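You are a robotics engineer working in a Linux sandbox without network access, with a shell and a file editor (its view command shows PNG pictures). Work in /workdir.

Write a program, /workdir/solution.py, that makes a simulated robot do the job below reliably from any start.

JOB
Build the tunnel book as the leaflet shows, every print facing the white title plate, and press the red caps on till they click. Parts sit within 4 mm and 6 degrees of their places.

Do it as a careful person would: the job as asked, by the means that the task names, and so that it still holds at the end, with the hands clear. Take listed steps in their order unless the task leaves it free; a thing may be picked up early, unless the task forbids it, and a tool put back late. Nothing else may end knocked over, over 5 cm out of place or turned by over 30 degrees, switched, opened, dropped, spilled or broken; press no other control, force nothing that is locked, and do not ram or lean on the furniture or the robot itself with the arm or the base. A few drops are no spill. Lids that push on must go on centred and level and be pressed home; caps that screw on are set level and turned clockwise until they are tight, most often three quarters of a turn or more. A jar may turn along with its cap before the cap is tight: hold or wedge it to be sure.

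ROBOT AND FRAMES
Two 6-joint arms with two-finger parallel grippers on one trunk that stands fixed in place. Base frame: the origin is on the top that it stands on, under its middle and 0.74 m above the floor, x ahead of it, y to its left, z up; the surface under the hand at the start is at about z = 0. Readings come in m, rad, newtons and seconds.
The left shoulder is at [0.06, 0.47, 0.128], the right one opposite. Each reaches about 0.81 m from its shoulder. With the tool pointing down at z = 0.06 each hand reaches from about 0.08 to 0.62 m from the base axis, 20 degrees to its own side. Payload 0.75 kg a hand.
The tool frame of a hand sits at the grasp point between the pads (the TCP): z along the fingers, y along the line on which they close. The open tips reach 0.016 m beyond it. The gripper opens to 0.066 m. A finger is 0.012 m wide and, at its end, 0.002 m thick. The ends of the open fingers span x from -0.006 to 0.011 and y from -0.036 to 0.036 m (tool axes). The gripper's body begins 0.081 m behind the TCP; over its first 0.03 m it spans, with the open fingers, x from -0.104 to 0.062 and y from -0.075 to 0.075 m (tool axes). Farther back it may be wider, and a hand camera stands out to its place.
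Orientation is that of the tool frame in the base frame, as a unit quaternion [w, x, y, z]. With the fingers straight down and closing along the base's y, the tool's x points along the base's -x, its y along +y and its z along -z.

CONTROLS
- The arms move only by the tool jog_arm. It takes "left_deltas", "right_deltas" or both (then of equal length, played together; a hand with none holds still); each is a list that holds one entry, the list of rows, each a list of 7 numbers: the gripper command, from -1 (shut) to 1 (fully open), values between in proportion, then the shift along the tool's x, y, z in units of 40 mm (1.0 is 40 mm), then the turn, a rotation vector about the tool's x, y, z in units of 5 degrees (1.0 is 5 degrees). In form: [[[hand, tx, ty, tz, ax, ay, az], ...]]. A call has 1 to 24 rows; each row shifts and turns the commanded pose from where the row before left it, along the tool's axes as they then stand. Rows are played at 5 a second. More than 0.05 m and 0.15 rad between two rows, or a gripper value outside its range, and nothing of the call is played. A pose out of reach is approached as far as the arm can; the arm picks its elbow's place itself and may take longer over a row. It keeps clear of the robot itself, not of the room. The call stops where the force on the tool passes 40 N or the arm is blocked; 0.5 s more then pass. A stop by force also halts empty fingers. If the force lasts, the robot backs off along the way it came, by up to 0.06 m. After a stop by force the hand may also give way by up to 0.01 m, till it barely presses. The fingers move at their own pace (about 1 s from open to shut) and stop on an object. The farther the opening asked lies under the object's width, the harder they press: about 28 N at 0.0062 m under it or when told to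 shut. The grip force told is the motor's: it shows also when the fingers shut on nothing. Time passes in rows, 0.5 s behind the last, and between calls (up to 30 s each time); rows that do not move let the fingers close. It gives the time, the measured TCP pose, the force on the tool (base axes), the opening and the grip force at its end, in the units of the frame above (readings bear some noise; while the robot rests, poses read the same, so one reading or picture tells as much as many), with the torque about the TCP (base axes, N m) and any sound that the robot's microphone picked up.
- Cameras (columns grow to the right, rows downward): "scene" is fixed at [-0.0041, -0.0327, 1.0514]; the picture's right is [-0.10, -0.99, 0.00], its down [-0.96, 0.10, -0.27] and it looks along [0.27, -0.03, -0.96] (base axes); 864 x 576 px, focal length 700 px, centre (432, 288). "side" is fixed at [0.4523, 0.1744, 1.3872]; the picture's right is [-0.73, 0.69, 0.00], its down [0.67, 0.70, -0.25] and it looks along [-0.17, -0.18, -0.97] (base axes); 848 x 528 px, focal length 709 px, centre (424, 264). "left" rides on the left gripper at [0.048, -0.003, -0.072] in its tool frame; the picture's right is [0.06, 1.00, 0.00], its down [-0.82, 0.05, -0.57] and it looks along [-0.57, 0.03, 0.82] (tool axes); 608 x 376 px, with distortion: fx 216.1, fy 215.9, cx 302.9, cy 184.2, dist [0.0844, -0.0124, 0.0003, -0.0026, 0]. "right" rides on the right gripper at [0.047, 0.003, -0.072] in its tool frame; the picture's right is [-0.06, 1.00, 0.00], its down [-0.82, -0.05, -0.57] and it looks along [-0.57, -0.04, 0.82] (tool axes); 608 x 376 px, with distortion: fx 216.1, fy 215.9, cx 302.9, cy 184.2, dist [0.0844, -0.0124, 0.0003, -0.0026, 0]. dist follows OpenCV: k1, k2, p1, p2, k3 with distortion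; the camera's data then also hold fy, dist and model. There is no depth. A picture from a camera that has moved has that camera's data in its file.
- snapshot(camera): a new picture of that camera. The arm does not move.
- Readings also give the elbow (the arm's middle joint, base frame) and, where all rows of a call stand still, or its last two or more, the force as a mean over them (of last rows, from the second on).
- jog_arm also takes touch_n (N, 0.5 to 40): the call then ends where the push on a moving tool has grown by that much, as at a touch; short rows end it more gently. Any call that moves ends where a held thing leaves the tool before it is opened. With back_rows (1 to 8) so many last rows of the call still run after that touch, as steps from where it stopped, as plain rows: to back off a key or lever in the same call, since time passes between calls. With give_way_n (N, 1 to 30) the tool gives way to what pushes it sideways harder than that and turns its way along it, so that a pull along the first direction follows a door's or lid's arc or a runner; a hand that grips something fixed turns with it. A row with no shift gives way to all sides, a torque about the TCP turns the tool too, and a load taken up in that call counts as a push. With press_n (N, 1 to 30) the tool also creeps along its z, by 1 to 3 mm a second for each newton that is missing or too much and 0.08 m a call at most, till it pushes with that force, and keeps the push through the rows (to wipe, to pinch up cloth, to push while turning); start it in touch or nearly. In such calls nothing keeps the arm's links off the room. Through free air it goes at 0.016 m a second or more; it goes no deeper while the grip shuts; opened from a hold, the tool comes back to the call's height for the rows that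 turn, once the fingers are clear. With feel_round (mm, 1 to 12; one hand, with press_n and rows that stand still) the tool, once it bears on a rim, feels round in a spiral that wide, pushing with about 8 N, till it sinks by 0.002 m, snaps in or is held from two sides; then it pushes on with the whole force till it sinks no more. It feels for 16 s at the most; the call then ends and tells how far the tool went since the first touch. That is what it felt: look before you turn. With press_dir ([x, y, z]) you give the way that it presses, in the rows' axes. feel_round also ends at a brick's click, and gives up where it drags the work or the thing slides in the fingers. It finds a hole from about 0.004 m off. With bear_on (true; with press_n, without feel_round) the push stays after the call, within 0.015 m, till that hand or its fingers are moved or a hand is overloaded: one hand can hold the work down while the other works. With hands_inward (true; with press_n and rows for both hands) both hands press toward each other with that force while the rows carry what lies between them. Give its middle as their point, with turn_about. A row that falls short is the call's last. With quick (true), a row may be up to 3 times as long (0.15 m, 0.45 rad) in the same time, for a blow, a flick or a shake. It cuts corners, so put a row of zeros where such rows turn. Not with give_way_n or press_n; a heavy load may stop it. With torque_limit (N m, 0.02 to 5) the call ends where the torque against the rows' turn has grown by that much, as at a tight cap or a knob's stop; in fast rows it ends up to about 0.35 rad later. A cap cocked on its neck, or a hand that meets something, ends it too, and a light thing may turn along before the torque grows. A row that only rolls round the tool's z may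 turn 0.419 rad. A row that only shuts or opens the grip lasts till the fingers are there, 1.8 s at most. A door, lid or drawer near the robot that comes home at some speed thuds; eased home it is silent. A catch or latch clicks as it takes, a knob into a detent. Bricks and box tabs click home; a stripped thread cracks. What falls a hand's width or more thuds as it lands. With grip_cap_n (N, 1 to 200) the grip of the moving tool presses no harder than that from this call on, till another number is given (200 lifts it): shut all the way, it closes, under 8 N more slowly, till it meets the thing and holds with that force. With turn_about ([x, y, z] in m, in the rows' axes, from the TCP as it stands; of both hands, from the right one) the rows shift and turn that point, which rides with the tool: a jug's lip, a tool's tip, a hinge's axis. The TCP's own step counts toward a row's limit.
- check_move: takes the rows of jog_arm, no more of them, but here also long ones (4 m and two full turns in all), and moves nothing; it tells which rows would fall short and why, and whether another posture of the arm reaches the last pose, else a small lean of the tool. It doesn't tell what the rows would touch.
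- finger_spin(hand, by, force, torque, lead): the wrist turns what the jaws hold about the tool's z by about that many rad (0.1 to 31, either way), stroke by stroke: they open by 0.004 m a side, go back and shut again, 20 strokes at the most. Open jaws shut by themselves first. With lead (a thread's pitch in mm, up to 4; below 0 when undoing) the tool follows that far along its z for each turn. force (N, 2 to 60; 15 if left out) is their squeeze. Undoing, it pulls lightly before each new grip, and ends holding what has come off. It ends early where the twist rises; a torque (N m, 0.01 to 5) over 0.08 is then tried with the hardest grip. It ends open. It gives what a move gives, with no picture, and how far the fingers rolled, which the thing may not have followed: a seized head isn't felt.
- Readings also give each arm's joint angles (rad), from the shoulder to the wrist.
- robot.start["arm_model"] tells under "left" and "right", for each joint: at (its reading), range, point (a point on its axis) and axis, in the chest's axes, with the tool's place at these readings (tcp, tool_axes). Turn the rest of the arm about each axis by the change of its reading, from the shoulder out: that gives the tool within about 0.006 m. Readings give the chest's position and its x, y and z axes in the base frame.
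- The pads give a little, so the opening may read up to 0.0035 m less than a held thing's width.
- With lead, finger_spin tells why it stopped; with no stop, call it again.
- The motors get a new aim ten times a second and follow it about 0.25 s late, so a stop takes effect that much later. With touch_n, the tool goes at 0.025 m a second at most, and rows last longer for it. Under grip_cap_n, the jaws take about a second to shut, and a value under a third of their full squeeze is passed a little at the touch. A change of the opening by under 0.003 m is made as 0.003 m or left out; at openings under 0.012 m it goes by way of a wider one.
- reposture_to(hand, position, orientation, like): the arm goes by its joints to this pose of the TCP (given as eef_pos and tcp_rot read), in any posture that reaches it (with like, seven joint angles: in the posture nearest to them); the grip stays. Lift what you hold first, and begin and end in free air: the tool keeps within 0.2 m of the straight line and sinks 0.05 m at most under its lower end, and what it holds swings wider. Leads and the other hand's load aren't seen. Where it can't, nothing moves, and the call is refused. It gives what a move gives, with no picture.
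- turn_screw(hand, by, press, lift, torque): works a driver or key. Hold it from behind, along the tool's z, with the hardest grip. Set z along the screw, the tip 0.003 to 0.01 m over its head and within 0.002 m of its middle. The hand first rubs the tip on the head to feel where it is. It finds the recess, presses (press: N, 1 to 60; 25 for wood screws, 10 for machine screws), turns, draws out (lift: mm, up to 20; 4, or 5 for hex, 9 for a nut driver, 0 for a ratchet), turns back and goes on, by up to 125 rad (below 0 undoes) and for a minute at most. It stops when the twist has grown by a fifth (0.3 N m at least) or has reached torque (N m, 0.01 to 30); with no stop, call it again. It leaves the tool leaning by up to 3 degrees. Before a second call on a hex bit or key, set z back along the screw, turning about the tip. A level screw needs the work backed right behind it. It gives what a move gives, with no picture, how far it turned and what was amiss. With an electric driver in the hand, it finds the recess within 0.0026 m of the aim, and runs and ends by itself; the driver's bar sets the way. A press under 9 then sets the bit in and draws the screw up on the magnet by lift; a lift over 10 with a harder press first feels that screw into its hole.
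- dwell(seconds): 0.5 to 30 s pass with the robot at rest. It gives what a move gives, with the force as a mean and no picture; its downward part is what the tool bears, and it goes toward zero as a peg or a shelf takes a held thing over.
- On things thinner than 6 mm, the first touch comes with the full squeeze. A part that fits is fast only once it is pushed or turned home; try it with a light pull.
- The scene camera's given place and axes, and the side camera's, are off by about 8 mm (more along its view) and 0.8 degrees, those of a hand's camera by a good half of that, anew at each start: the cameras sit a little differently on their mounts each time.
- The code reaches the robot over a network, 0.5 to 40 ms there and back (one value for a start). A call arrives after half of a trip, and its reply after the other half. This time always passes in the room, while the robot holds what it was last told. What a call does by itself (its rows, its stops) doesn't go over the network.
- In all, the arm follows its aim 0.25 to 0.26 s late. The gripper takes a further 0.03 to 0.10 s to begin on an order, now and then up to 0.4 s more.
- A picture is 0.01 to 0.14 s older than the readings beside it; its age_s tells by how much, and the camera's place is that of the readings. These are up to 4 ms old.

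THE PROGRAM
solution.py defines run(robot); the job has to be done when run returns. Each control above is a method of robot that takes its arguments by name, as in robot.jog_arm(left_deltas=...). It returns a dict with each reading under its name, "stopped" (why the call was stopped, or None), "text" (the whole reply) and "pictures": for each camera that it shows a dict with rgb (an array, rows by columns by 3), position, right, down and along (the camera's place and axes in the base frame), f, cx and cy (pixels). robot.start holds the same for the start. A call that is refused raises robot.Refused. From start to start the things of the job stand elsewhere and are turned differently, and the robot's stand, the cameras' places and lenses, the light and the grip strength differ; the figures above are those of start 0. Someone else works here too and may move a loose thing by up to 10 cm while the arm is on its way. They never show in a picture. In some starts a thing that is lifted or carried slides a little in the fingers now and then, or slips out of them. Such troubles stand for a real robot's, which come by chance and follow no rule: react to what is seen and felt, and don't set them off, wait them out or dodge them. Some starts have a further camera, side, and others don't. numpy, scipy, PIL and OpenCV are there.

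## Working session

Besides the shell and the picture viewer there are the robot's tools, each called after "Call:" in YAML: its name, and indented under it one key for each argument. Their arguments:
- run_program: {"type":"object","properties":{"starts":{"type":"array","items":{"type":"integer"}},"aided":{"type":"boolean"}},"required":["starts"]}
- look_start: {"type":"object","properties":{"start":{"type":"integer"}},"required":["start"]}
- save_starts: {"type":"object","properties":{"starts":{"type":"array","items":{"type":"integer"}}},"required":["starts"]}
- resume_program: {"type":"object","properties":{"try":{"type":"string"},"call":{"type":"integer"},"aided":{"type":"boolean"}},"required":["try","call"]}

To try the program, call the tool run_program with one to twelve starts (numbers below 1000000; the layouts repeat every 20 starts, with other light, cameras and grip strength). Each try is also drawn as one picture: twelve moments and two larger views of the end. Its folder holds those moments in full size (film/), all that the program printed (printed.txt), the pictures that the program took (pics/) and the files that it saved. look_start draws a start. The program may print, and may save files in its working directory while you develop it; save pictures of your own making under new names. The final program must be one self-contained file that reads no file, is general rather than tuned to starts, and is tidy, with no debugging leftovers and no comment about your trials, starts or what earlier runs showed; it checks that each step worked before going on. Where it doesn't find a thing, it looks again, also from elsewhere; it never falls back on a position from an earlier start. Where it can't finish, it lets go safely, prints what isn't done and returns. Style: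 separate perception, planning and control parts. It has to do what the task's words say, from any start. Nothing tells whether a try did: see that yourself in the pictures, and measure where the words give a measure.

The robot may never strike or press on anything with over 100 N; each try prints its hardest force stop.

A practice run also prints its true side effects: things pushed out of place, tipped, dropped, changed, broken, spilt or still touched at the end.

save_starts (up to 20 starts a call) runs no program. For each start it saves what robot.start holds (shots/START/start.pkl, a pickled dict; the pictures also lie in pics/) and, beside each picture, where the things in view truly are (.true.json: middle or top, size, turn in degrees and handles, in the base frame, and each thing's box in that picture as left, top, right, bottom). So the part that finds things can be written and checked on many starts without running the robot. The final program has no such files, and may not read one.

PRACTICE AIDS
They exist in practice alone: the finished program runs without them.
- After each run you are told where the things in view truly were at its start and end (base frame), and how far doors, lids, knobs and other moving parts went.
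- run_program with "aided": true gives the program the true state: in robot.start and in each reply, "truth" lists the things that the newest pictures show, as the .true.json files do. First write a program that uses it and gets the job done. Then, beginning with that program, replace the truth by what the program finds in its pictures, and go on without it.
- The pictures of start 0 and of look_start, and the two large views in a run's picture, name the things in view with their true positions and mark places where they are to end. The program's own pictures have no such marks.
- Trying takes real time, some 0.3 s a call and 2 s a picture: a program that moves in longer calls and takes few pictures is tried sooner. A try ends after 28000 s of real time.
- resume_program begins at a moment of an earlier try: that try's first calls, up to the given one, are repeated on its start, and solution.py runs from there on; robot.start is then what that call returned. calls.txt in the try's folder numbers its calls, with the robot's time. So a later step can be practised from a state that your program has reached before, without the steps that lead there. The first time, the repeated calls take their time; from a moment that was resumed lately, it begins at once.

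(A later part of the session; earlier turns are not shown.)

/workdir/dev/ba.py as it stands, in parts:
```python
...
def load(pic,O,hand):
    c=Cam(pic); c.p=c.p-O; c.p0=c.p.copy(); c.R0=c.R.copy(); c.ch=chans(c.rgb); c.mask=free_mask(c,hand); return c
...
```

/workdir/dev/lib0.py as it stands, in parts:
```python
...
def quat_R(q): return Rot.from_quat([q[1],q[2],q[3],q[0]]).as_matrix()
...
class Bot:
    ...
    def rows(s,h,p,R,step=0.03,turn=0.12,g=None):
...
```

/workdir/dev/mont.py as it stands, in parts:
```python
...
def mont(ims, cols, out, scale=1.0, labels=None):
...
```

```bash
cd /workdir; cat > dev/t_kp.py <<'EOF'
import sys; sys.path.insert(0,'/workdir/dev')
from cam import *; from kin import *
np.set_printoptions(precision=2,suppress=True,linewidth=200)
for run,h in (('004_start0','left'),('004_start0','right'),('004_start15','right')):
    L=pickle.load(open(f'runs/{run}/log.pkl','rb'))
    K=Kin(L['start'],h); rows=[]
    for e in L['log']:
        if e['name']=='jog_arm' and h+'_deltas' in e['kw'] and e['tag'] in('cal','step'):
            o=e['out']; q=np.array(o[h+'_joint angles'])[IDX]; qc,er=K.ik(*e['cmd'][h],q)
            rows.append((K.jac(q)[2],qc-q,np.array(o.get(h+'_mean force',o[h+'_ft_force'])),np.array(o[h+'_torque']),e['tag']))
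    for name,f in (('full',lambda J:np.linalg.inv(J.T)[:3]),('pinv',lambda J:np.linalg.pinv(J[:3].T)),('three',lambda J:np.c_[np.linalg.inv(J[:3,:3].T),np.zeros((3,3))])):
        A=np.vstack([np.c_[f(J)*e,f(J)] for J,e,F,T,t in rows]); b=np.concatenate([r[2] for r in rows])
        x=np.linalg.lstsq(A,b,rcond=None)[0]; print(run,h,name,x,np.std(A@x-b))
    if h=='left':
        for J,e,F,T,t in rows[16:40:2]: print(e*1e3,F,T,J.T@np.r_[F,T])
EOF
python3 dev/t_kp.py 2>/dev/null
```

```text
004_start0 left full [ -61.85 -157.12 -112.09 -187.47    2.55   20.67   -4.44    0.53    1.71    0.8    -0.29    4.2 ] 4.1846363937645545
004_start0 left pinv [  -164.73   -135.42   -706.45   -135.01   -217.53 266600.98     -2.09      3.63     -6.91      3.69      9.54   1719.15] 5.400222928008537
004_start0 left three [ -83.24 -123.34 -226.55   -0.     -0.      0.     -0.01   -0.54    0.51    0.      0.      0.  ] 5.999180935468851
[-5.49  9.38 -5.89  0.26  0.24 -1.63] [-13.3  14.5  -5.1] [-0.31 -0.12  0.14] [ 2.27  1.54  5.36 -0.09  3.62  0.04]
[ -3.36  11.52 -10.52   1.41   3.33  -1.65] [-12.6  14.3  -4.1] [-0.29 -0.21  0.16] [ 1.88  0.97  4.82 -0.18  3.37  0.01]
[ -3.19  11.76 -10.36   2.53   2.51  -0.55] [-12.4  15.2  -5.5] [-0.22 -0.25  0.14] [ 1.48  1.78  5.48 -0.48  3.59 -0.03]
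[-3.99 10.1  -8.41  3.59  1.78 -2.35] [-11.3  13.1  -4.2] [-0.23 -0.25  0.16] [ 1.51  1.16  4.5  -0.31  3.07 -0.01]
[-1.99  7.1   0.59  3.59 -1.22 -0.35] [-1.8  1.4  1.1] [ 0.06 -0.02  0.02] [ 0.45 -0.73  0.01  0.1   0.35  0.  ]
[ 0.81 -2.24  9.64  2.53 -7.49  2.45] [ 4.7 -4.4  3.9] [ 0.29  0.2  -0.21] [-0.81 -1.57 -2.34  0.12 -1.08 -0.06]
[ 1.64 -9.48  5.48  1.41 -5.67  3.35] [ 8.7 -9.8  4.7] [ 0.3   0.22 -0.18] [-1.22 -1.72 -3.94  0.25 -2.33 -0.02]
[  1.51 -16.62  12.11   0.26  -7.76   3.37] [  9.  -10.8   4.4] [ 0.23  0.28 -0.18] [-1.11 -1.54 -4.05  0.38 -2.48  0.01]
[ -0.93 -24.73   4.28   1.28  -4.6    1.52] [ 11.3 -14.3   2.4] [ 0.24  0.17 -0.14] [-1.28 -0.38 -4.27  0.24 -3.14 -0.02]
[ -4.72 -31.8    7.94   4.52  -8.13  -3.27] [ 14.  -18.6   2.9] [ 0.36  0.16 -0.16] [-1.34 -0.45 -5.46  0.32 -3.99 -0.04]
[ -3.56 -31.76  10.36   5.76  -9.5   -4.07] [ 14.1 -18.4   3. ] [ 0.32  0.18 -0.16] [-1.39 -0.5  -5.51  0.36 -4.   -0.03]
[ -4.43 -32.61   8.55   5.99  -5.72  -1.86] [ 13.4 -17.5   3.2] [ 0.32  0.19 -0.16] [-1.27 -0.66 -5.4   0.39 -3.8  -0.02]
004_start0 right full [-135.89 -144.99 -162.95  -11.82  -29.66   43.12   -1.98   -0.47    0.77    0.57   -0.41    1.84] 2.425568151463847
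004_start0 right pinv [   -276.47    -101.47    -660.64    -529.31    -185.29 1383823.01      -4.79       4.        -5.7       16.12       9.05   -1855.6 ] 3.550752282448735
004_start0 right three [ -79.47 -117.33 -249.68   -0.      0.      0.     -0.2    -0.51    0.39    0.      0.      0.  ] 4.129537341709115
004_start15 right full [-118.6  -119.37 -209.2   -12.45  -18.95   16.81   -1.6    -0.82   -0.36    1.16   -0.99    1.62] 2.0255041113121592
004_start15 right pinv [   -120.84     -81.93    -648.15    -221.51    -152.46 -394056.06      -1.23       0.68      -1.38       4.15       2.84   -2254.83] 2.7896226756950537
004_start15 right three [-141.01  -73.16 -313.35    0.      0.      0.      0.27   -0.04   -0.16    0.      0.      0.  ] 3.2805056316274532
```

```bash
mkdir -p /workdir/src; cd /workdir; cat > src/a_head.py <<'EOF'
"""Builds the tunnel book: six cards, four pillars, two rails and four caps.

All work is done in the kit frame: its origin lies on the table under the middle of the
slotted base, x points from the title plate to the back, y to the left and z up. Each arm
calibrates its joints and its hand camera against the kit and is steered in that frame.

Parts: geometry, perception, planning, control, and the job itself.
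"""
from collections import namedtuple

import cv2
import numpy as np
from scipy.spatial.transform import Rotation

# ======================================================================================
# Geometry: the kit's dimensions (m), rigid transforms and the arm's chain
# ======================================================================================

BOARD = ((-0.140, -0.380, 0.0), (0.190, 0.380, 0.018))
FENCE = ((-0.095, -0.093, 0.018), (0.095, 0.093, 0.0255))
BASE = ((-0.086, -0.084, 0.018), (0.086, 0.084, 0.042))
HOLDER = ((-0.100, -0.165, 0.018), (0.120, -0.135, 0.036))
RACK = ((-0.105, 0.166, 0.018), (0.125, 0.294, 0.034))
PLATE = ((-0.081, -0.030), (-0.065, 0.030))
FLOOR_Z, BASE_Z = BOARD[1][2], BASE[1][2]
SLOT_X = 0.055 - 0.022 * np.arange(6)
SLOT_HALF, SLOT_CHAMFER = (0.002, 0.0556), 0.0014
HOLES = [(0.072, 0.068), (-0.072, 0.068), (0.072, -0.068), (-0.072, -0.068)]
HOLE_RADIUS = 0.00705
RACK_X, RACK_Y = -0.09 + 0.04 * np.arange(6), 0.230
HOLDER_X, HOLDER_Y = -0.08 + 0.06 * np.arange(4), -0.150

CARD_HALF, CARD_HEIGHT = (0.0015, 0.055), 0.105
PILLAR_RADIUS, PILLAR_HEIGHT, PIN_RADIUS, PIN_TOP = 0.007, 0.106, 0.0025, 0.123
RAIL_HALF, RAIL_HEIGHT, RAIL_HOLE_X, RAIL_HOLE_RADIUS = (0.086, 0.016), 0.009, 0.072, 0.0035
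CAP_RADIUS, CAP_WALL, CAP_HEIGHT = 0.009, 0.012, 0.017

LEAFLET_ORDER = ("orange", "purple", "blue", "teal", "green", "black")

X, Y, Z = np.eye(3)


def unit(v):
    v = np.asarray(v, float)
    return v / np.maximum(np.linalg.norm(v, axis=-1, keepdims=True), 1e-12)


def turn(vector):
    """Rotation matrix of a rotation vector."""
    return cv2.Rodrigues(np.asarray(vector, float))[0]


def turn_vector(matrix):
    return Rotation.from_matrix(matrix).as_rotvec()


def nearest_rotation(matrix):
    u, _, vt = np.linalg.svd(matrix)
    return u @ vt


class Pose:
    """A rigid transform."""

    def __init__(self, p=(0, 0, 0), R=np.eye(3)):
        self.p, self.R = np.array(p, float), np.array(R, float)

    def __matmul__(self, other):
        return Pose(self.p + self.R @ other.p, self.R @ other.R)

    def __call__(self, points):
        return np.asarray(points, float) @ self.R.T + self.p

    def inverse(self):
        return Pose(-self.R.T @ self.p, self.R.T)

    def shifted(self, shift):
        return Pose(self.p + shift, self.R)

    def nudged(self, step):
        """Shifted by step[:3] and turned about its own origin by step[3:], in outer axes."""
        return Pose(self.p + step[:3], turn(step[3:]) @ self.R)

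    def step_to(self, other):
        return np.r_[other.p - self.p, turn_vector(other.R @ self.R.T)]


def leaning(azimuth, lean):
    """Tool axes with the fingers leaning towards an azimuth, the camera on that side (degrees)."""
    return turn(Z * np.radians(azimuth)) @ turn(-Y * np.radians(lean)) @ np.diag([1.0, -1.0, -1.0])


class Chain:
    """The arm as its motors tell it, in the robot's base frame."""

    USED = [0, 1, 3, 4, 5, 6]

    def __init__(self, start, side):
        model = start["arm_model"][side]
        chest = Pose(start["chest position"], nearest_rotation(np.array(start["chest axes"]).T))
        self.zero = np.array(model["at"])[self.USED]
        self.low, self.high = np.array(model["range"])[self.USED].T
        self.points = chest(np.array(model["point"])[self.USED])
        self.axes = unit(np.array(model["axis"])[self.USED] @ chest.R.T)
        self.tool = chest @ Pose(model["tcp"], nearest_rotation(np.array(model["tool_axes"]).T))

    def frames(self, q):
        """The tool's pose, and a point and the axis of each joint."""
        R, t = np.eye(3), np.zeros(3)
        points, axes = np.empty((6, 3)), np.empty((6, 3))
        for j in range(6):
            points[j], axes[j] = R @ self.points[j] + t, R @ self.axes[j]
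            R = R @ turn(self.axes[j] * (q[j] - self.zero[j]))
            t = points[j] - R @ self.points[j]
        return Pose(t, R) @ self.tool, points, axes

    def pose(self, q):
        return self.frames(q)[0]

    def jacobian(self, q):
        tool, points, axes = self.frames(q)
        return tool, np.vstack([np.cross(axes, tool.p - points).T, axes.T])

    def solve(self, target, seed):
        """Joint angles near the seed that reach the target, or None."""
        q = np.array(seed, float)
        for _ in range(40):
            tool, jacobian = self.jacobian(q)
            miss = tool.step_to(target)
            if np.abs(miss).max() < 1e-6:
                return q
            step = jacobian.T @ np.linalg.solve(jacobian @ jacobian.T + 1e-5 * np.eye(6), miss)
            q += step * min(1.0, 0.35 / np.abs(step).max())
        return None
EOF
cat > src/b_vision.py <<'EOF'


# ======================================================================================
# Perception: pictures, outlines, and the fit of one to the other
# ======================================================================================

WARMTH, BLUE, REDNESS, ANY = range(4)
Outline = namedtuple("Outline", "points tangents sides channels")
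Outline.__doc__ = "Points on edges, with the side on which the named colour channel is higher."
Box = namedtuple("Box", "pose half")


def join(outlines):
    return Outline(*(np.concatenate(field) for field in zip(*outlines)))


def placed(outline, pose):
    return Outline(pose(outline.points), outline.tangents @ pose.R.T, outline.sides @ pose.R.T,
                   outline.channels)


def line(a, b, count, side, channel):
    a, b = np.array(a, float), np.array(b, float)
    points = a + np.outer((np.arange(count) + 0.5) / count, b - a)
    return Outline(points, np.tile(unit(b - a), (count, 1)), np.tile(side, (count, 1)).astype(float),
                   np.full(count, channel))


def arc(centre, radius, count, outward, channel, middle=0.0, span=2 * np.pi):
    angles = middle + span * ((np.arange(count) + 0.5) / count - 0.5)
    spokes = np.c_[np.cos(angles), np.sin(angles), np.zeros(count)]
    return Outline(centre + radius * spokes, np.cross(Z, spokes), outward * spokes, np.full(count, channel))


def rectangle_sides(low, high):
    """The ends and the outward normal of each side of a rectangle."""
    (x0, y0), (x1, y1) = low[:2], high[:2]
    return [((x0, y0), (x0, y1), -X), ((x1, y0), (x1, y1), X),
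            ((x0, y0), (x1, y0), -Y), ((x0, y1), (x1, y1), Y)]


def block_outline(block, eye, spacing, channel):
    """The silhouette of a low block against what it stands on."""
    lines = []
    for a, b, normal in rectangle_sides(*block):
        z = block[0][2] if (eye[:2] - a) @ normal[:2] > 0 else block[1][2]
        count = max(4, int(np.linalg.norm(np.subtract(b, a)) / spacing))
        lines.append(line((*a, z), (*b, z), count, -normal, channel))
    return join(lines)


def cylinder_sides(radius, z0, z1, eye, count, channel):
    """The two silhouette lines of a cylinder about the z axis."""
    bearing = np.arctan2(eye[1], eye[0])
    spread = np.arccos(min(1.0, radius / max(np.hypot(eye[0], eye[1]), 1e-9)))
    spokes = [np.array([np.cos(a), np.sin(a), 0]) for a in (bearing - spread, bearing + spread)]
    return join([line(radius * s + Z * z0, radius * s + Z * z1, count, -s, channel) for s in spokes])


def box_between(low, high):
    return Box(Pose(np.add(low, high) / 2), np.subtract(high, low) / 2)


def hidden(eye, points, boxes):
    """Which points lie behind a box. A box doesn't hide what lies on or in itself."""
    result = np.zeros(len(points), bool)
    for pose, half in boxes:
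        origin, ends = (eye - pose.p) @ pose.R, (points - pose.p) @ pose.R
        rays = np.where(np.abs(ends - origin) < 1e-9, 1e-9, ends - origin)
        t0, t1 = (-half - origin) / rays, (half - origin) / rays
        enter, leave = np.minimum(t0, t1).max(1), np.maximum(t0, t1).min(1)
        result |= (enter < leave) & (enter > 0) & (enter < 1) & (np.abs(ends) > half + 0.002).any(1)
    return result


class View:
    """A picture with the pose of its camera."""

    def __init__(self, picture, pose):
        self.pose = pose
        self.rgb = np.asarray(picture["rgb"])
        self.focal = np.array([picture["f"], picture.get("fy", picture["f"])])
        self.centre = np.array([picture["cx"], picture["cy"]])
        self.lens = np.array(picture.get("dist", np.zeros(5)), float)
        self.smooth = cv2.GaussianBlur(self.rgb.astype(np.float32), (0, 0), 0.8)
        self.clear = np.zeros(self.rgb.shape[:2], np.uint8)
        self.clear[4:-4, 4:-4] = 1

    def project(self, points):
        local = (np.asarray(points, float) - self.pose.p) @ self.pose.R
        depth = np.maximum(local[..., 2], 1e-3)
        x, y = local[..., 0] / depth, local[..., 1] / depth
        k1, k2, p1, p2, k3 = self.lens
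        r2 = np.minimum(x * x + y * y, 4.0)
        gain = 1 + r2 * (k1 + r2 * (k2 + r2 * k3))
        bent = np.stack([x * gain + 2 * p1 * x * y + p2 * (r2 + 2 * x * x),
                         y * gain + p1 * (r2 + 2 * y * y) + 2 * p2 * x * y], -1)
        return bent * self.focal + self.centre

    def rays(self, pixels):
        pixels = np.asarray(pixels, float)
        matrix = np.array([[self.focal[0], 0, self.centre[0]], [0, self.focal[1], self.centre[1]], [0, 0, 1]])
        flat = cv2.undistortPointsIter(pixels.reshape(-1, 1, 2), matrix, self.lens, None, None, (3, 30, 1e-6))
        flat = flat.reshape(pixels.shape)
        return unit(np.concatenate([flat, np.ones(flat.shape[:-1] + (1,))], -1) @ self.pose.R.T)

    def on_level(self, pixels, z):
        rays = self.rays(pixels)
        return self.pose.p + rays * ((z - self.pose.p[2]) / np.minimum(rays[..., 2], -1e-3))[..., None]

    @staticmethod
    def sample(image, pixels, interpolation=cv2.INTER_LINEAR):
        pixels = np.clip(pixels, -100, 2000).astype(np.float32)
        return cv2.remap(image, pixels[..., 0], pixels[..., 1], interpolation)

    def sees(self, points, boxes=()):
        inside = self.sample(self.clear, self.project(points)[None], cv2.INTER_NEAREST)[0] > 0
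        ahead = (points - self.pose.p) @ self.pose.R[:, 2] > 0.02
        return inside & ahead & ~hidden(self.pose.p, points, boxes)

    def blank_out(self, solid, margin):
        """Leave out the part of the picture that a convex set of points covers."""
        hull = cv2.convexHull(np.clip(self.project(solid), -3000, 3000).astype(np.int32))
        cv2.fillConvexPoly(self.clear, hull, 0)
        cv2.polylines(self.clear, [hull], True, 0, 2 * margin)

    def normals(self, outline):
        """Where an outline's points fall in the picture, and the normals to their high side."""
        pixels = self.project(outline.points)
        along = unit(self.project(outline.points + 1e-4 * outline.tangents) - pixels)
        normals = np.c_[-along[:, 1], along[:, 0]]
        side = ((self.project(outline.points + 1e-4 * outline.sides) - pixels) * normals).sum(1)
        return pixels, normals * np.where(side < 0, -1, 1)[:, None]

    def edge_profiles(self, outline, reach):
        """The strength of the expected edge across each outline point, at half-pixel steps."""
        pixels, normals = self.normals(outline)
        offsets = np.arange(-reach - 1, reach + 1.01, 0.5)
        across = pixels[:, None] + offsets[None, :, None] * normals[:, None]
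        along = np.c_[-normals[:, 1], normals[:, 0]][:, None]
        colours = np.mean([self.sample(self.smooth, across + s * along, cv2.INTER_CUBIC) for s in (-0.8, 0, 0.8)], 0)
        red, green, blue = np.moveaxis(colours[:, 2:] - colours[:, :-2], -1, 0)
        contrast = np.sqrt((red ** 2 + green ** 2 + blue ** 2) / 3 + (red - blue) ** 2 + (red - green) ** 2)
        strength = np.choose(outline.channels[:, None], [red - blue, blue, red - green, contrast])
        return pixels, normals, offsets[1:-1], strength

    def match(self, outline, reach, boxes=()):
        """The outline points that have an edge within reach: points, edge pixels, normals, number tried."""
        shown = self.sees(outline.points, boxes)
        outline = Outline(*(field[shown] for field in outline))
        if not shown.any():
            return outline.points, np.zeros((0, 2)), np.zeros((0, 2)), 0
        pixels, normals, offsets, strength = self.edge_profiles(outline, reach)
        before, here, after = strength[:, :-2], strength[:, 1:-1], strength[:, 2:]
        peaks = np.where((here >= before) & (here > after), here, 0)
        rows = np.arange(len(peaks))
        best = np.argmax(peaks * np.exp(-0.5 * (offsets[1:-1] / reach) ** 2), 1)
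        a, b, c = before[rows, best], here[rows, best], after[rows, best]
        shift = offsets[1:-1][best] + 0.25 * (a - c) / np.minimum(a - 2 * b + c, -1e-6)
        found = peaks[rows, best] > 3.0
        return outline.points[found], (pixels + shift[:, None] * normals)[found], normals[found], len(rows)

    def misfit(self, points, edges, normals, pivot):
        """How far the edges lie from the points (px), and how a nudge of the points moves them."""
        pixels = self.project(points)
        slope = np.stack([((self.project(points + 1e-5 * axis) - pixels) * normals).sum(1) / 1e-5
                          for axis in np.eye(3)], 1)
        return ((edges - pixels) * normals).sum(1), np.c_[slope, np.cross(points - pivot, slope)]


Fit = namedtuple("Fit", "pose information agreeing tried")
EDGE_NOISE = 0.6


def edge_equations(misses, slopes, reach):
    weights = 1 / (1 + (misses / (0.22 * reach)) ** 2) / EDGE_NOISE ** 2
    return slopes.T @ (slopes * weights[:, None]), slopes.T @ (weights * misses)


def fit_camera(view, outline_from, boxes, prior, reaches):
    """Move a view's camera so that a known outline lies on the picture's edges."""
    start = view.pose
    for reach in reaches:
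        points, edges, normals, tried = view.match(outline_from(view.pose.p), reach, boxes)
        for _ in range(3):
            misses, slopes = view.misfit(points, edges, normals, view.pose.p)
            information, pull = edge_equations(misses, -slopes, reach)
            view.pose = view.pose.nudged(np.linalg.solve(information + prior, pull + prior @ view.pose.step_to(start)))
    return Fit(view.pose, information, int((np.abs(misses) < 0.8).sum()), tried)


def fit_thing(views, outline_from, start, boxes, prior, reaches):
    """Move a thing so that its outline lies on the edges of one or more pictures."""
    pose = start
    for reach in reaches:
        matches = [view.match(placed(outline_from(pose.inverse()(view.pose.p)), pose), reach, boxes) for view in views]
        own = [pose.inverse()(match[0]) for match in matches]
        for _ in range(3):
            terms = [view.misfit(pose(points), match[1], match[2], pose.p)
                     for view, points, match in zip(views, own, matches)]
            misses, slopes = (np.concatenate(field) for field in zip(*terms))
            information, pull = edge_equations(misses, slopes, reach)
            pose = pose.nudged(np.linalg.solve(information + prior, pull + prior @ pose.step_to(start)))
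    return Fit(pose, information, int((np.abs(misses) < 0.8).sum()), sum(match[3] for match in matches))


def trust(shifts, turns, axes=np.eye(3)):
    """The information matrix of a pose known to within these shifts and turns along the given axes."""
    frame = np.kron(np.eye(2), axes)
    return frame @ np.diag(1 / np.r_[np.broadcast_to(shifts, 3), np.broadcast_to(turns, 3)] ** 2) @ frame.T


# --------------------------------------------------------------------------------------
# The kit's fixtures, and the calibration of an arm against them
# --------------------------------------------------------------------------------------

def fixture_outline(eye, slots=(), holes=HOLES):
    """The edges of base, holder, rack and board as seen from a place, with the empty slots and holes."""
    parts = [block_outline(HOLDER, eye, 0.015, WARMTH), block_outline(RACK, eye, 0.015, WARMTH)]
    parts += [arc(np.r_[hole, BASE_Z], HOLE_RADIUS, 14, 1, WARMTH) for hole in holes]
    parts += [line((*a, BASE_Z), (*b, BASE_Z), 5, -normal, BLUE) for a, b, normal in rectangle_sides(*PLATE)]
    parts += [line((*a, FLOOR_Z), (*b, FLOOR_Z), 30, normal, ANY) for a, b, normal in rectangle_sides(*BOARD)]
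    for rim, top in zip(rectangle_sides(*FENCE), rectangle_sides(*BASE)):
        slopes = [((a - eye[:2]) @ normal[:2]) / (eye[2] - z) for (a, _, normal), z in ((rim, FENCE[1][2]), (top, BASE_Z))]
        (a, b, normal), z = (rim, FLOOR_Z) if slopes[0] < 0 else (rim, FENCE[1][2]) if slopes[0] > slopes[1] else (top, BASE_Z)
        parts.append(line((*a, z), (*b, z), 14, -normal, WARMTH))
    for x in slots:
        for s in (-1, 1):
            lip = np.array([x + s * SLOT_HALF[0], 0, BASE_Z - SLOT_CHAMFER])
            parts.append(line(lip - 0.052 * Y, lip + 0.052 * Y, 8, s * X, WARMTH))
    return join(parts)


def search_kit(view):
    """Where the kit stands in the frame of a view that looks down on it, to a few millimetres."""
    cell, size = 0.003, 330
    axis = (np.arange(size) - size // 2) * cell
    grid = np.stack(np.broadcast_arrays(view.pose.p[0] + axis[:, None], view.pose.p[1] + axis[None], 0.033), -1)
    pixels = view.project(grid)
    colours = view.sample(view.smooth, pixels)
    shown = cv2.erode(view.sample(view.clear, pixels, cv2.INTER_NEAREST), np.ones((5, 5), np.uint8))
    warmth = cv2.GaussianBlur((colours[..., 0] - colours[..., 2]) / (colours.sum(-1) + 60), (0, 0), 1.3)
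    slope = np.stack(np.gradient(warmth), -1) * shown[..., None]
    slope = (slope / (np.linalg.norm(slope, axis=-1, keepdims=True) + 0.012)).astype(np.float32)
    outline = join([block_outline(block, Z, 0.004, WARMTH) for block in (FENCE, HOLDER, RACK)]
                   + [arc(np.r_[hole, 0], HOLE_RADIUS, 14, 1, WARMTH) for hole in HOLES])
    half, best = 110, (-1.0, None)
    for yaw in np.radians(np.arange(-24, 24.1, 2)):
        for scale in (0.95, 1.0, 1.05):
            turned = placed(outline, Pose(R=turn(Z * yaw)))
            cells = np.round(turned.points[:, :2] * scale / cell).astype(int) + half
            stencil = np.zeros((2 * half + 1, 2 * half + 1, 2), np.float32)
            stencil[cells[:, 0], cells[:, 1]] = turned.sides[:, :2]
            score = cv2.matchTemplate(slope, stencil, cv2.TM_CCORR)
            i, j = np.unravel_index(score.argmax(), score.shape)
            if score[i, j] > best[0]:
                best = score[i, j], Pose(grid[i + half, j + half] * (1, 1, 0), turn(Z * yaw))
    return best[1]


class Calibration:
    """Where an arm's tool and camera truly are in the kit frame, given its motors' readings.

    The unknowns are the kit's place and turn, the joints' offsets, the sag of shoulder and
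    elbow, and the error of the camera's mount.
    """

    KIT, OFFSETS, SAG, MOUNT = slice(0, 6), slice(6, 12), slice(12, 14), slice(14, 20)
    SPREAD = np.r_[0.04, 0.04, 0.002, 0.002, 0.002, 0.05, 0.001, [0.03] * 5, 0.004, 0.004, [0.006] * 3, [0.008] * 3]
    UNMODELLED = np.diag(np.r_[[0.0003] * 3, [0.0015] * 3] ** 2)

    def __init__(self, chain, mount):
        self.chain, self.mount = chain, mount
        self.restart(Pose())

    def restart(self, kit):
        self.expected = np.zeros(20)
        self.expected[self.KIT] = Pose().step_to(kit)
        self.expected[self.SAG] = -0.002, 0.010
        self.values = self.expected.copy()
        self.covariance = np.diag(self.SPREAD ** 2)
        self.sightings = []

    def bend(self, q, values):
        """How far the links stand from the motors' angles."""
        bend = values[self.OFFSETS].copy()
        bend[1:3] += values[self.SAG] * (np.sin(q[1] + 0.2), np.sin(q[1] + q[2]))
        return bend

    def kit(self):
        return Pose().nudged(self.values[self.KIT])

    def tool(self, q, values=None):
        values = self.values if values is None else values
        return Pose().nudged(values[self.KIT]).inverse() @ self.chain.pose(q + self.bend(q, values))

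    def camera(self, q, values=None):
        values = self.values if values is None else values
        return self.tool(q, values) @ self.mount.nudged(values[self.MOUNT])

    def solve(self, tool, seed):
        """The motor angles that truly bring the tool to a pose, or None."""
        links = self.chain.solve(self.kit() @ tool, seed + self.bend(seed, self.values))
        return None if links is None else links - self.bend(links - self.bend(links, self.values), self.values)

    def slopes(self, q):
        camera = self.camera(q)
        return np.stack([camera.step_to(self.camera(q, self.values + 1e-4 * e)) / 1e-4 for e in np.eye(20)], 1)

    def camera_doubt(self, q):
        """The covariance of the camera's predicted pose."""
        slopes = self.slopes(q)
        return slopes @ self.covariance @ slopes.T + self.UNMODELLED

    def add(self, q, fit):
        """Take in a camera pose that was measured against the kit."""
        doubt = np.linalg.inv(fit.information + trust(0.05, 0.2)) + self.UNMODELLED
        self.sightings.append((q, fit.pose, np.linalg.inv(doubt), self.slopes(q)))
        if len(self.sightings) < 8:
            self.sightings = [(q, pose, weight, self.slopes(q)) for q, pose, weight, _ in self.sightings]
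        for _ in range(2):
            information = np.diag(1 / self.SPREAD ** 2)
            pull = information @ (self.expected - self.values)
            for q, pose, weight, slopes in self.sightings:
                miss = self.camera(q).step_to(pose)
                weight = weight / (1 + miss @ weight @ miss / 25) if len(self.sightings) > 4 else weight
                information += slopes.T @ weight @ slopes
                pull += slopes.T @ weight @ miss
            self.covariance = np.linalg.inv(information)
            self.values = self.values + self.covariance @ pull
EOF
cat > dev/t_fing.py <<'EOF'
import sys; sys.path.insert(0,'/workdir/dev')
from cam import *; from mont import mont
L=pickle.load(open('runs/004_start15/log.pkl','rb'))
ims=[];last=None
for e in L['log']:
    if e['name']=='snapshot' and last['tag']=='grip' and e['kw']['camera']=='right':
        im=e['out']['pictures']['right']['rgb'][:,:,::-1]
        ims.append((255*(im/255.)**0.55).astype(np.uint8))
    if e['name']!='snapshot': last=e
mont([ims[5],ims[1],ims[2],ims[3]],2,'v/a.png',1.5)
EOF
python3 dev/t_fing.py
```

```text
(no output)
```

View /workdir/v/a.png

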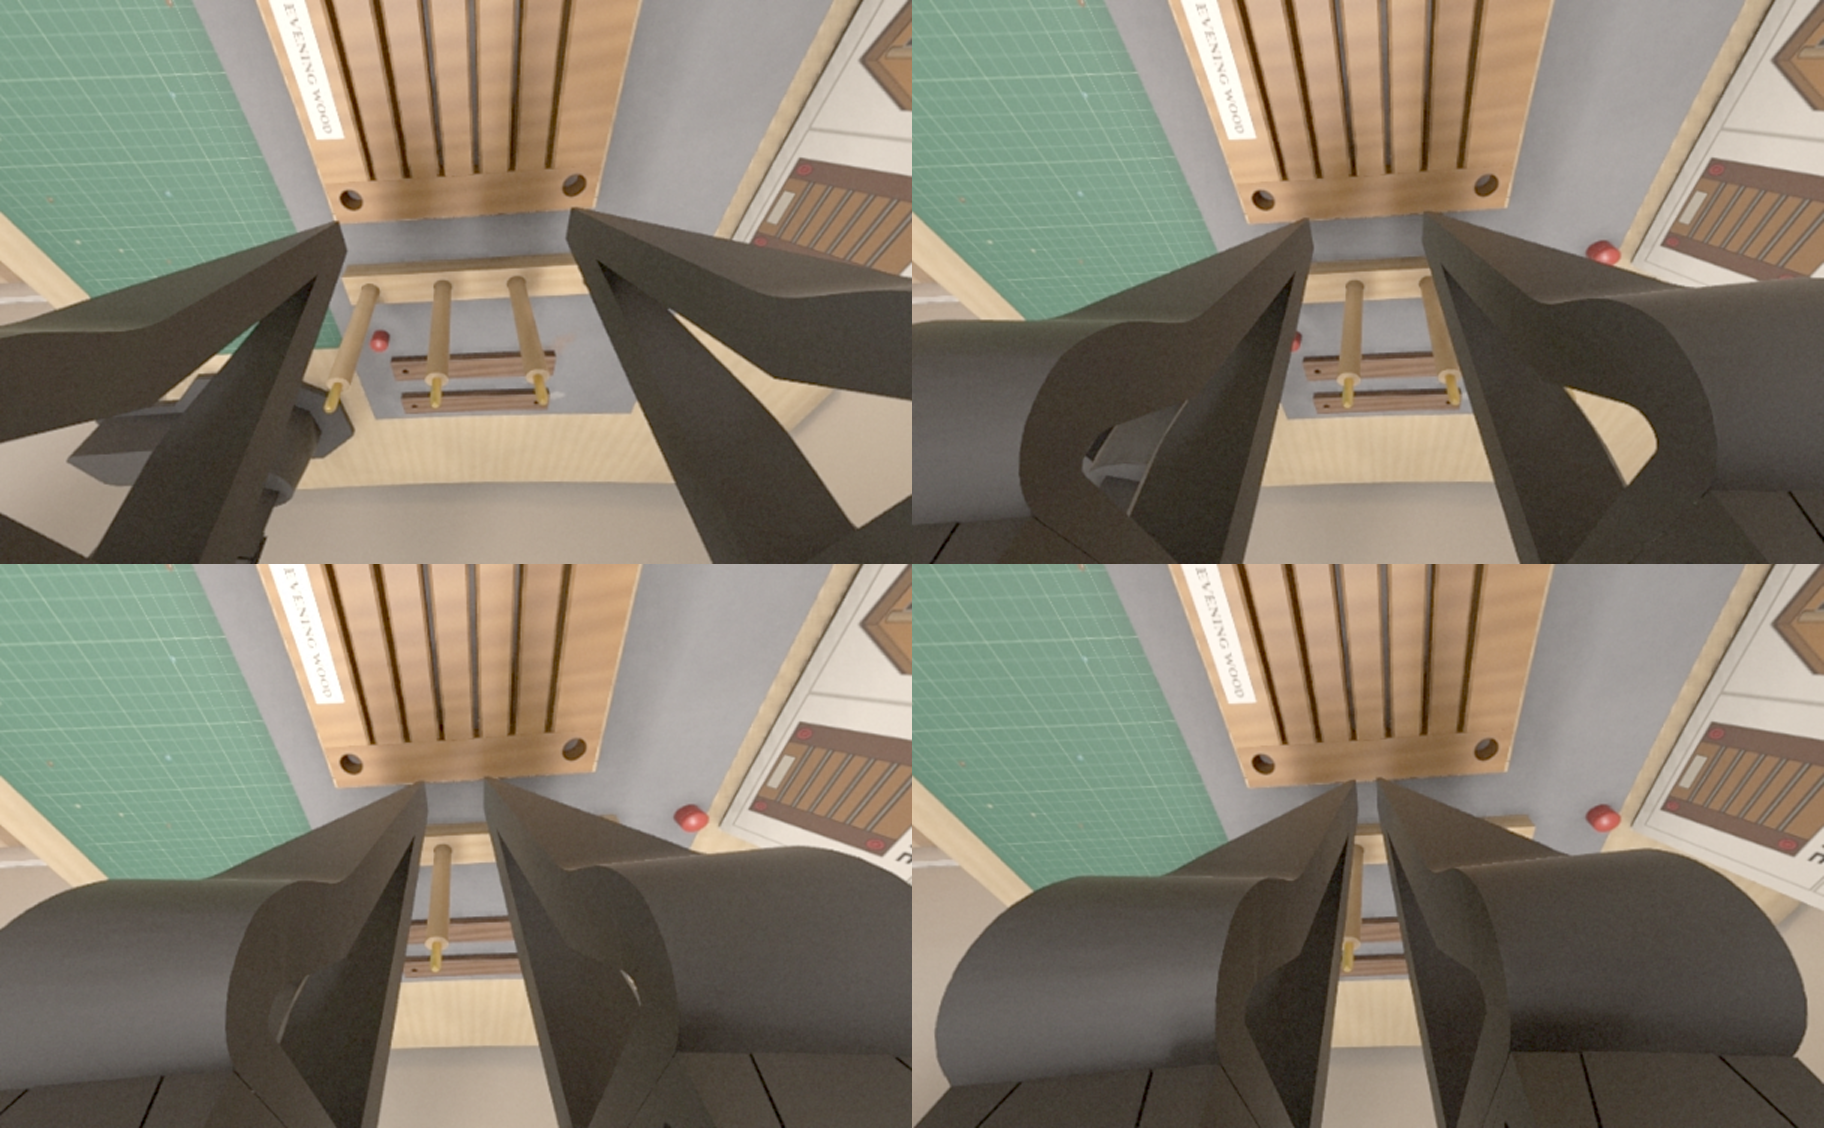

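```bash
cd /workdir; cat > src/e_control.py <<'EOF'


# ======================================================================================
# Control: one arm, steered by its joints through the friction of its motors
# ======================================================================================

OPEN = 0.066


class Arm:
    """Moves one arm to true poses in the kit frame and takes its pictures."""

    ROW_SHIFT, ROW_TURN, MAX_ROWS = 0.04, np.radians(5), 24
    LAG = 1e-3 * np.array([[-2.5, -9.0, -8.0, -2.5, -2.5, -3.0], [2.5, 28.0, 8.0, 2.5, 7.0, 3.0]])

    def __init__(self, robot, side):
        self.robot, self.side = robot, side
        self.chain = Chain(robot.start, side)
        self.read(robot.start)
        picture = robot.start["pictures"].get(side) or robot.snapshot(camera=side)["pictures"][side]
        axes = np.array([picture["right"], picture["down"], picture["along"]]).T
        mount = self.chain.pose(self.q).inverse() @ Pose(picture["position"], nearest_rotation(axes))
        self.calibration = Calibration(self.chain, mount)
        self.aim = self.q.copy()
        self.lag = self.LAG.copy()
        self.heading = np.zeros(6, int)
        self.grip = 1.0

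    def read(self, reply):
        """Take in the readings; the tool's place sharpens the rounded joint angles."""
        q = np.array(reply[self.side + "_joint angles"])[Chain.USED]
        tool, jacobian = self.chain.jacobian(q)
        rows = jacobian[:3]
        miss = np.array(reply[self.side + "_eef_pos"]) - tool.p
        self.q = q + rows.T @ np.linalg.solve(rows @ rows.T + 0.03 * np.eye(3), miss)
        self.opening = reply[self.side + "_opening"]
        self.squeeze = reply[self.side + "_grip_force"]
        self.force = np.array(reply.get(self.side + "_mean force", reply[self.side + "_ft_force"]))

    @property
    def tool(self):
        return self.calibration.tool(self.q)

    def synchronise(self):
        """Give the motors a known aim where the arm stands."""
        here = self.chain.pose(self.q)
        x, y, z, w = Rotation.from_matrix(here.R).as_quat()
        like = np.zeros(7)
        like[Chain.USED] = self.aim = self.q.copy()
        self.read(self.robot.reposture_to(hand=self.side, position=here.p.tolist(), orientation=[w, x, y, z],
                                          like=like.tolist()))
        self.lag = self.LAG.copy()

    def play(self, aims, **options):
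        """Send the motors through these joint aims, one row each; tells why it stopped, if it did."""
        rows, last = [], self.chain.pose(self.aim)
        for aim in aims:
            pose = self.chain.pose(aim)
            step = last.step_to(pose)
            pieces = int(max(np.linalg.norm(step[:3]) / 0.048, np.linalg.norm(step[3:]) / 0.145)) + 1
            for _ in range(pieces):
                shift, twist = step[:3] @ last.R / pieces, step[3:] @ last.R / pieces
                rows.append([self.grip, *(shift / self.ROW_SHIFT).tolist(), *(twist / self.ROW_TURN).tolist()])
                last = last.nudged(step / pieces)
        for first in range(0, len(rows), self.MAX_ROWS):
            reply = self.robot.jog_arm(**{self.side + "_deltas": [rows[first:first + self.MAX_ROWS]]}, **options)
            self.read(reply)
            if reply["stopped"] or "out of reach" in reply["text"]:
                self.aim = self.q.copy()
                return reply["stopped"] or "out of reach"
        self.aim = np.array(aims[-1])
        return None

    def follow(self, path, rest=1):
        """Drive the joints along a path, leading each by the lag of its friction."""
        aims, reached = [], self.q.copy()
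        for q in path:
            moving = np.abs(q - reached) > 3e-4
            self.heading[moving] = (q < reached)[moving]
            reached[moving] = q[moving]
            aims.append(q - self.lag[self.heading, range(6)])
        before = self.q.copy()
        stop = self.play(aims + aims[-1:] * rest)
        return stop

    def set_opening(self, width):
        self.grip = float(np.clip(2 * width / OPEN - 1, -1, 1))
        self.play([self.aim])

    def look(self):
        picture = self.robot.snapshot(camera=self.side)["pictures"][self.side]
        view = View(picture, self.calibration.camera(self.q))
        for finger in finger_solids(self.opening):
            view.blank_out(self.tool(finger), 4)
        return view


def finger_solids(opening):
    corners = np.array([(x, y, z) for z, xs, ys in ((0.017, (-0.006, 0.007), (0, 0.003)), (-0.04, (-0.015, 0.018), (0, 0.03)),
                                                    (-0.06, (-0.015, 0.018), (0, 0.035))) for x in xs for y in ys])
    return [(corners + Y * opening / 2) * (1, s, 1) for s in (-1, 1)]


def straight(arm, goal, speed=0.03, spin=0.12):
    start = arm.tool
    step = start.step_to(goal)
    count = int(max(np.linalg.norm(step[:3]) / speed, np.linalg.norm(step[3:]) / spin)) + 1
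    path, q = [], arm.q
    for k in range(1, count + 1):
        q = arm.calibration.solve(start.nudged(step * k / count), q)
        path.append(q)
    return path


def joint_path(q0, q1, pace=0.07):
    count = int(np.abs((q1 - q0) / (1, 1, 1, 2, 2, 2)).max() / pace) + 1
    return [q0 + (q1 - q0) * k / count for k in range(1, count + 1)]
EOF
cat > dev/z_dev.py <<'EOF'


# ---------------------------------------------------------------- development wrapper
import pickle, time, sys, traceback
class Recorder:
    def __init__(s, robot):
        s._r = robot; s.start = robot.start; s.Refused = robot.Refused; s.log = []; s.t0=time.time()
    def __getattr__(s, name):
        def call(**kw):
            try: out = getattr(s._r, name)(**kw)
            except s.Refused as e:
                s.log.append(dict(name=name, kw=kw, refused=str(e))); raise
            keep = dict(out); keep['pictures'] = {c: {k: v for k, v in p.items() if k != 'rgb'} for c, p in out.get('pictures', {}).items()}
            s.log.append(dict(name=name, kw=kw, out=keep)); return out
        return call
    def save(s):
        pickle.dump(dict(start=s.start, log=s.log), open('log.pkl', 'wb'))
_LOG = []; _REC = [None]
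def dbg(*a):
    n = len(_REC[0].log) if _REC[0] is not None else 0
    _LOG.append(f'[{n}] ' + ' '.join(np.array2string(x, precision=2, suppress_small=True, max_line_width=250) if isinstance(x, np.ndarray) else f'{x:.2f}' if isinstance(x, float) else str(x) for x in a))
_inner = run
def run(robot):
    r = Recorder(robot); _REC[0] = r
    try: _inner(r)
    except BaseException:
        dbg(traceback.format_exc()); raise
    finally:
        r.save(); open('dbg.txt', 'w').write('\n'.join(_LOG) + '\n')
EOF
cat > dev/x1.py <<'EOF'

def calibrate(arm):
    sg = 1 if arm.side == 'left' else -1
    cal = arm.calibration
    q = cal.solve(Pose((0.32, 0.06 * sg, 0.25), leaning(-100 * sg, 35)), np.array([0.9, 0.2, 1.2, 0.3, 1.0, 2.4]))
    arm.follow(joint_path(arm.q, q), 2)
    view = arm.look()
    kit = search_kit(view); dbg('kit', kit.p * 1e3, np.degrees(turn_vector(kit.R)))
    cal.restart(kit)
    for k, (p, az, lean) in enumerate([(None, 0, 0), ((0.0, 0.03, 0.2), 90, 35), ((0.06, 0.06, 0.18), 70, 40), ((-0.05, 0.0, 0.18), 100, 45), ((-0.03, 0.1, 0.19), 120, 15), ((-0.03, 0.08, 0.17), 170, 5),
                                    ((0.0, 0.1, 0.17), 230, 10), ((0.03, 0.2, 0.2), 100, 35), ((-0.04, 0.15, 0.2), 60, 50)]):
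        if p is not None:
            q = cal.solve(Pose(np.multiply(p, (1, sg, 1)), leaning(-az * sg, lean)), arm.q)
            if q is None: dbg('no ik'); continue
            arm.follow(joint_path(arm.q, q), 2)
            view = arm.look()
        view.pose = pred = cal.camera(arm.q)
        doubt = cal.camera_doubt(arm.q)
        spread = np.sqrt(np.trace(doubt[:3, :3])) / 0.25 * 216
        reaches = [r for r in (10, 7, 5, 3, 2, 1.5) if r < 3 + 4 * spread]
        boxes = [box_between(*b) for b in (HOLDER, RACK, BASE)] + [box_between((x - .002, .175, .018), (x + .002, .285, .123)) for x in RACK_X] + [box_between((x - .008, -.158, .018), (x + .008, -.142, .141)) for x in HOLDER_X]
        fit_camera(view, lambda e: fixture_outline(e), boxes, np.linalg.inv(doubt), reaches[:-1])
        fit = fit_camera(view, lambda e: fixture_outline(e, SLOT_X), boxes, trust(0.005, 0.03), (2, 1.5, 1.5))
        dbg(arm.side, k, spread, fit.agreeing, fit.tried, pred.step_to(fit.pose) * 1e3)
        if fit.agreeing > 0.5 * fit.tried: cal.add(arm.q, fit)
    dbg(cal.values * 1e3); dbg(np.sqrt(np.diag(cal.covariance)) * 1e3)

def goto(arm, p, az, lean):
    q = arm.calibration.solve(Pose(p, leaning(az, lean)), arm.q)
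    return arm.follow(joint_path(arm.q, q), 1)

def run(robot):
    L, R = Arm(robot, 'left'), Arm(robot, 'right')
    for a, sg in ((L, 1), (R, -1)):
        q0 = a.q.copy(); a.synchronise(); dbg('sync', (a.q - q0) * 1e3)
        a.follow(straight(a, Pose((0.27, 0.33 * sg, 0.25), a.tool.R)))
    calibrate(L); goto(L, (-0.03, 0.3, 0.22), -90, 20)
    calibrate(R); goto(R, (-0.03, -0.3, 0.22), 90, 20)
    pickle.dump({a.side: (a.calibration.values, a.calibration.mount.p, a.calibration.mount.R) for a in (L, R)}, open('cal.pkl', 'wb'))
    goto(L, (0, 0.0, 0.19), -90, 35)
    for sg in (1, -1):
        q0 = L.q.copy()
        L.follow([q0 + sg * 0.006])
        for k in range(30):
            q1 = L.q.copy(); L.play([L.aim + sg * 0.0007]); dbg('ramp', (L.q - q1) * 1e3, (L.q - L.aim) * 1e3)
    # pictures of the right hand
    goto(L, (0.0, 0.12, 0.2), -90, 75)
    for az in (180, 90):
        goto(R, (0.0, -0.12, 0.17), az, 0); R.play([R.aim]*2)
        v = L.look(); pickle.dump((v.pose.p, v.pose.R, R.tool.p, R.tool.R), open(f'hand{az}.pkl', 'wb'))
        robot.snapshot(camera='scene')
EOF
cat > dev/build.sh <<'EOF'
#!/bin/bash
cd /workdir; cat "$@" dev/z_dev.py > solution.py; python3 -c "import ast;ast.parse(open('solution.py').read())"
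EOF
chmod +x dev/build.sh; dev/build.sh src/a_head.py src/b_vision.py src/e_control.py dev/x1.py
```

```text
(no output)
```

Call:
run_program:
  starts: [4]

```text
start 4: the program crashed; ended at 10 s after 6 calls; force stops 0; side effects: none; picture: runs/005_start4/film.png
truly, at the start (base frame, m): black scene card middle [0.275, 0.25, 0.071], turned -90.0 degrees; green scene card middle [0.395, 0.25, 0.071], turned -90.0 degrees; teal scene card middle [0.195, 0.25, 0.071], turned -90.0 degrees; blue scene card middle [0.315, 0.25, 0.071], turned -90.0 degrees; purple scene card middle [0.235, 0.25, 0.071], turned -90.0 degrees; orange scene card middle [0.355, 0.25, 0.071], turned -90.0 degrees; pillar middle [0.205, -0.13, 0.08], turned 90.0 degrees; pillar middle [0.265, -0.13, 0.08], turned 90.0 degrees; pillar middle [0.325, -0.13, 0.08], turned 90.0 degrees; pillar middle [0.385, -0.13, 0.08], turned 90.0 degrees; top rail middle [0.285, -0.252, 0.023], turned -90.0 degrees; top rail middle [0.376, -0.359, 0.023], turned 41.0 degrees; red end cap middle [0.168, -0.22, 0.027], turned -122.0 degrees; red end cap middle [0.109, -0.206, 0.009], turned 86.0 degrees; red end cap middle [0.405, 0.063, 0.027], turned 143.0 degrees; red end cap middle [0.453, 0.021, 0.027], turned -5.0 degrees
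truly, at the end (base frame, m): black scene card middle [0.275, 0.25, 0.071], turned -90.0 degrees; green scene card middle [0.395, 0.25, 0.071], turned -90.0 degrees; teal scene card middle [0.195, 0.25, 0.071], turned -90.0 degrees; blue scene card middle [0.315, 0.25, 0.071], turned -90.0 degrees; purple scene card middle [0.235, 0.25, 0.071], turned -90.0 degrees; orange scene card middle [0.355, 0.25, 0.071], turned -90.0 degrees; pillar middle [0.205, -0.13, 0.08], turned 90.0 degrees; pillar middle [0.265, -0.13, 0.08], turned 90.0 degrees; pillar middle [0.325, -0.13, 0.08], turned 90.0 degrees; pillar middle [0.385, -0.13, 0.08], turned 90.0 degrees; top rail middle [0.285, -0.252, 0.023], turned -90.0 degrees; top rail middle [0.376, -0.359, 0.023], turned 41.0 degrees; red end cap middle [0.168, -0.22, 0.027], turned -122.0 degrees; red end cap middle [0.109, -0.206, 0.009], turned 86.0 degrees; red end cap middle [0.405, 0.063, 0.027], turned 143.0 degrees; red end cap middle [0.453, 0.021, 0.027], turned -5.0 degrees
Traceback (most recent call last):
  File "solution.py", line 657, in run
    try: _inner(r)
         ~~~~~~^^^
  File "solution.py", line 618, in run
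    calibrate(L); goto(L, (-0.03, 0.3, 0.22), -90, 20)
    ~~~~~~~~~^^^
  File "solution.py", line 589, in calibrate
    kit = search_kit(view); dbg('kit', kit.p * 1e3, np.degrees(turn_vector(kit.R)))
  File "solution.py", line 387, in search_kit
    stencil[cells[:, 0], cells[:, 1]] = turned.sides[:, :2]
    ~~~~~~~^^^^^^^^^^^^^^^^^^^^^^^^^^
IndexError: index 221 is out of bounds for axis 1 with size 221
```

```bash
cd /workdir; sed -i 's/half, best = 110, /half, best = 120, /; s/cell, size = 0.003, 330/cell, size = 0.003, 360/' src/b_vision.py; dev/build.sh src/a_head.py src/b_vision.py src/e_control.py dev/x1.py
cat > dev/t_search.py <<'EOF'
import sys; sys.path.insert(0,'/workdir/dev'); sys.path.insert(0,'/workdir')
import pickle, time
from solution import *
from cam import origin, start
from lib0 import quat_R
for r,s in (('004_start0',0),('004_start4',4),('004_start15',15)):
    L=pickle.load(open(f'runs/{r}/log.pkl','rb')); O=origin(s)+[-0.01,-0.03,0]; out=[]; n={'left':0,'right':0}
    for e in L['log']:
        if e['name']!='snapshot': last=e['out']; continue
        h=e['kw']['camera']
        if h not in n or n[h]>=8: continue
        n[h]+=1; p=e['out']['pictures'][h]
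        v=View(p,Pose(p['position'],nearest_rotation(np.array([p['right'],p['down'],p['along']]).T)))
        for f in finger_solids(0.066): v.blank_out(Pose(last[h+'_eef_pos'],quat_R(last[h+'_tcp_rot']))(f),4)
        t=time.time(); k=search_kit(v); out.append((*((k.p-O)[:2]*1e3).round().astype(int).tolist(),int(np.degrees(turn_vector(k.R)[2]).round())))
    print(out, time.time()-t)
EOF
python3 dev/t_search.py
```

```text
[(1, -3, 0), (1, 4, 2), (1, -2, 0), (5, -5, 0), (-1, -4, 2), (3, 3, 0), (-2, -4, 2), (4, -6, 0), (-1, 4, 0), (-1, 2, 0), (4, 1, 0), (-3, 5, 0), (2, 6, 0), (1, -2, 0), (0, 2, 0), (2, 7, 0)] 0.39316487312316895
[(-9, -7, 2), (1, -11, 2), (-5, -8, 2), (-1, -1, 4), (-3, -13, 0), (-2, -1, 4), (-3, -10, 2), (-9, -16, 2), (1, -5, 0), (1, -5, 0), (-2, -5, -2), (-2, 3, -2), (-1, -4, -2), (-2, -6, 0), (-3, -1, 0), (-4, -5, 0)] 0.43237781524658203
[(12, 4, 0), (6, 7, -2), (4, 6, 0), (7, 0, -2), (9, 14, -2), (4, 13, -2), (1, 6, -2), (6, 1, -2), (-1, 1, 2), (3, 0, 2), (-1, -1, 0), (0, -1, 0), (1, 4, 0), (1, 2, 0), (4, 0, 0), (2, 3, 0)] 0.40038180351257324
```

Call:
run_program:
  starts: [4]
  aided: true

```text
start 4: the program ran to its end; ended at 127 s after 116 calls; force stops 0; side effects: tunnel card black is still touched; picture: runs/006_start4/film.png
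truly, at the start (base frame, m): black scene card middle [0.275, 0.25, 0.071], turned -90.0 degrees; green scene card middle [0.395, 0.25, 0.071], turned -90.0 degrees; teal scene card middle [0.195, 0.25, 0.071], turned -90.0 degrees; blue scene card middle [0.315, 0.25, 0.071], turned -90.0 degrees; purple scene card middle [0.235, 0.25, 0.071], turned -90.0 degrees; orange scene card middle [0.355, 0.25, 0.071], turned -90.0 degrees; pillar middle [0.205, -0.13, 0.08], turned 90.0 degrees; pillar middle [0.265, -0.13, 0.08], turned 90.0 degrees; pillar middle [0.325, -0.13, 0.08], turned 90.0 degrees; pillar middle [0.385, -0.13, 0.08], turned 90.0 degrees; top rail middle [0.285, -0.252, 0.023], turned -90.0 degrees; top rail middle [0.376, -0.359, 0.023], turned 41.0 degrees; red end cap middle [0.168, -0.22, 0.027], turned -122.0 degrees; red end cap middle [0.109, -0.206, 0.009], turned 86.0 degrees; red end cap middle [0.405, 0.063, 0.027], turned 143.0 degrees; red end cap middle [0.453, 0.021, 0.027], turned -5.0 degrees
truly, at the end (base frame, m): black scene card middle [0.276, 0.253, 0.071], turned -90.0 degrees; green scene card middle [0.395, 0.25, 0.071], turned -90.0 degrees; teal scene card middle [0.195, 0.25, 0.071], turned -90.0 degrees; blue scene card middle [0.315, 0.25, 0.071], turned -90.0 degrees; purple scene card middle [0.235, 0.25, 0.071], turned -90.0 degrees; orange scene card middle [0.355, 0.25, 0.071], turned -90.0 degrees; pillar middle [0.205, -0.13, 0.08], turned 90.0 degrees; pillar middle [0.265, -0.13, 0.08], turned 90.0 degrees; pillar middle [0.325, -0.13, 0.08], turned 90.0 degrees; pillar middle [0.385, -0.13, 0.08], turned 90.0 degrees; top rail middle [0.285, -0.252, 0.023], turned -90.0 degrees; top rail middle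 [0.376, -0.359, 0.023], turned 41.0 degrees; red end cap middle [0.168, -0.22, 0.027], turned -122.0 degrees; red end cap middle [0.109, -0.206, 0.009], turned 86.0 degrees; red end cap middle [0.405, 0.063, 0.027], turned 143.0 degrees; red end cap middle [0.453, 0.021, 0.027], turned -5.0 degrees
```

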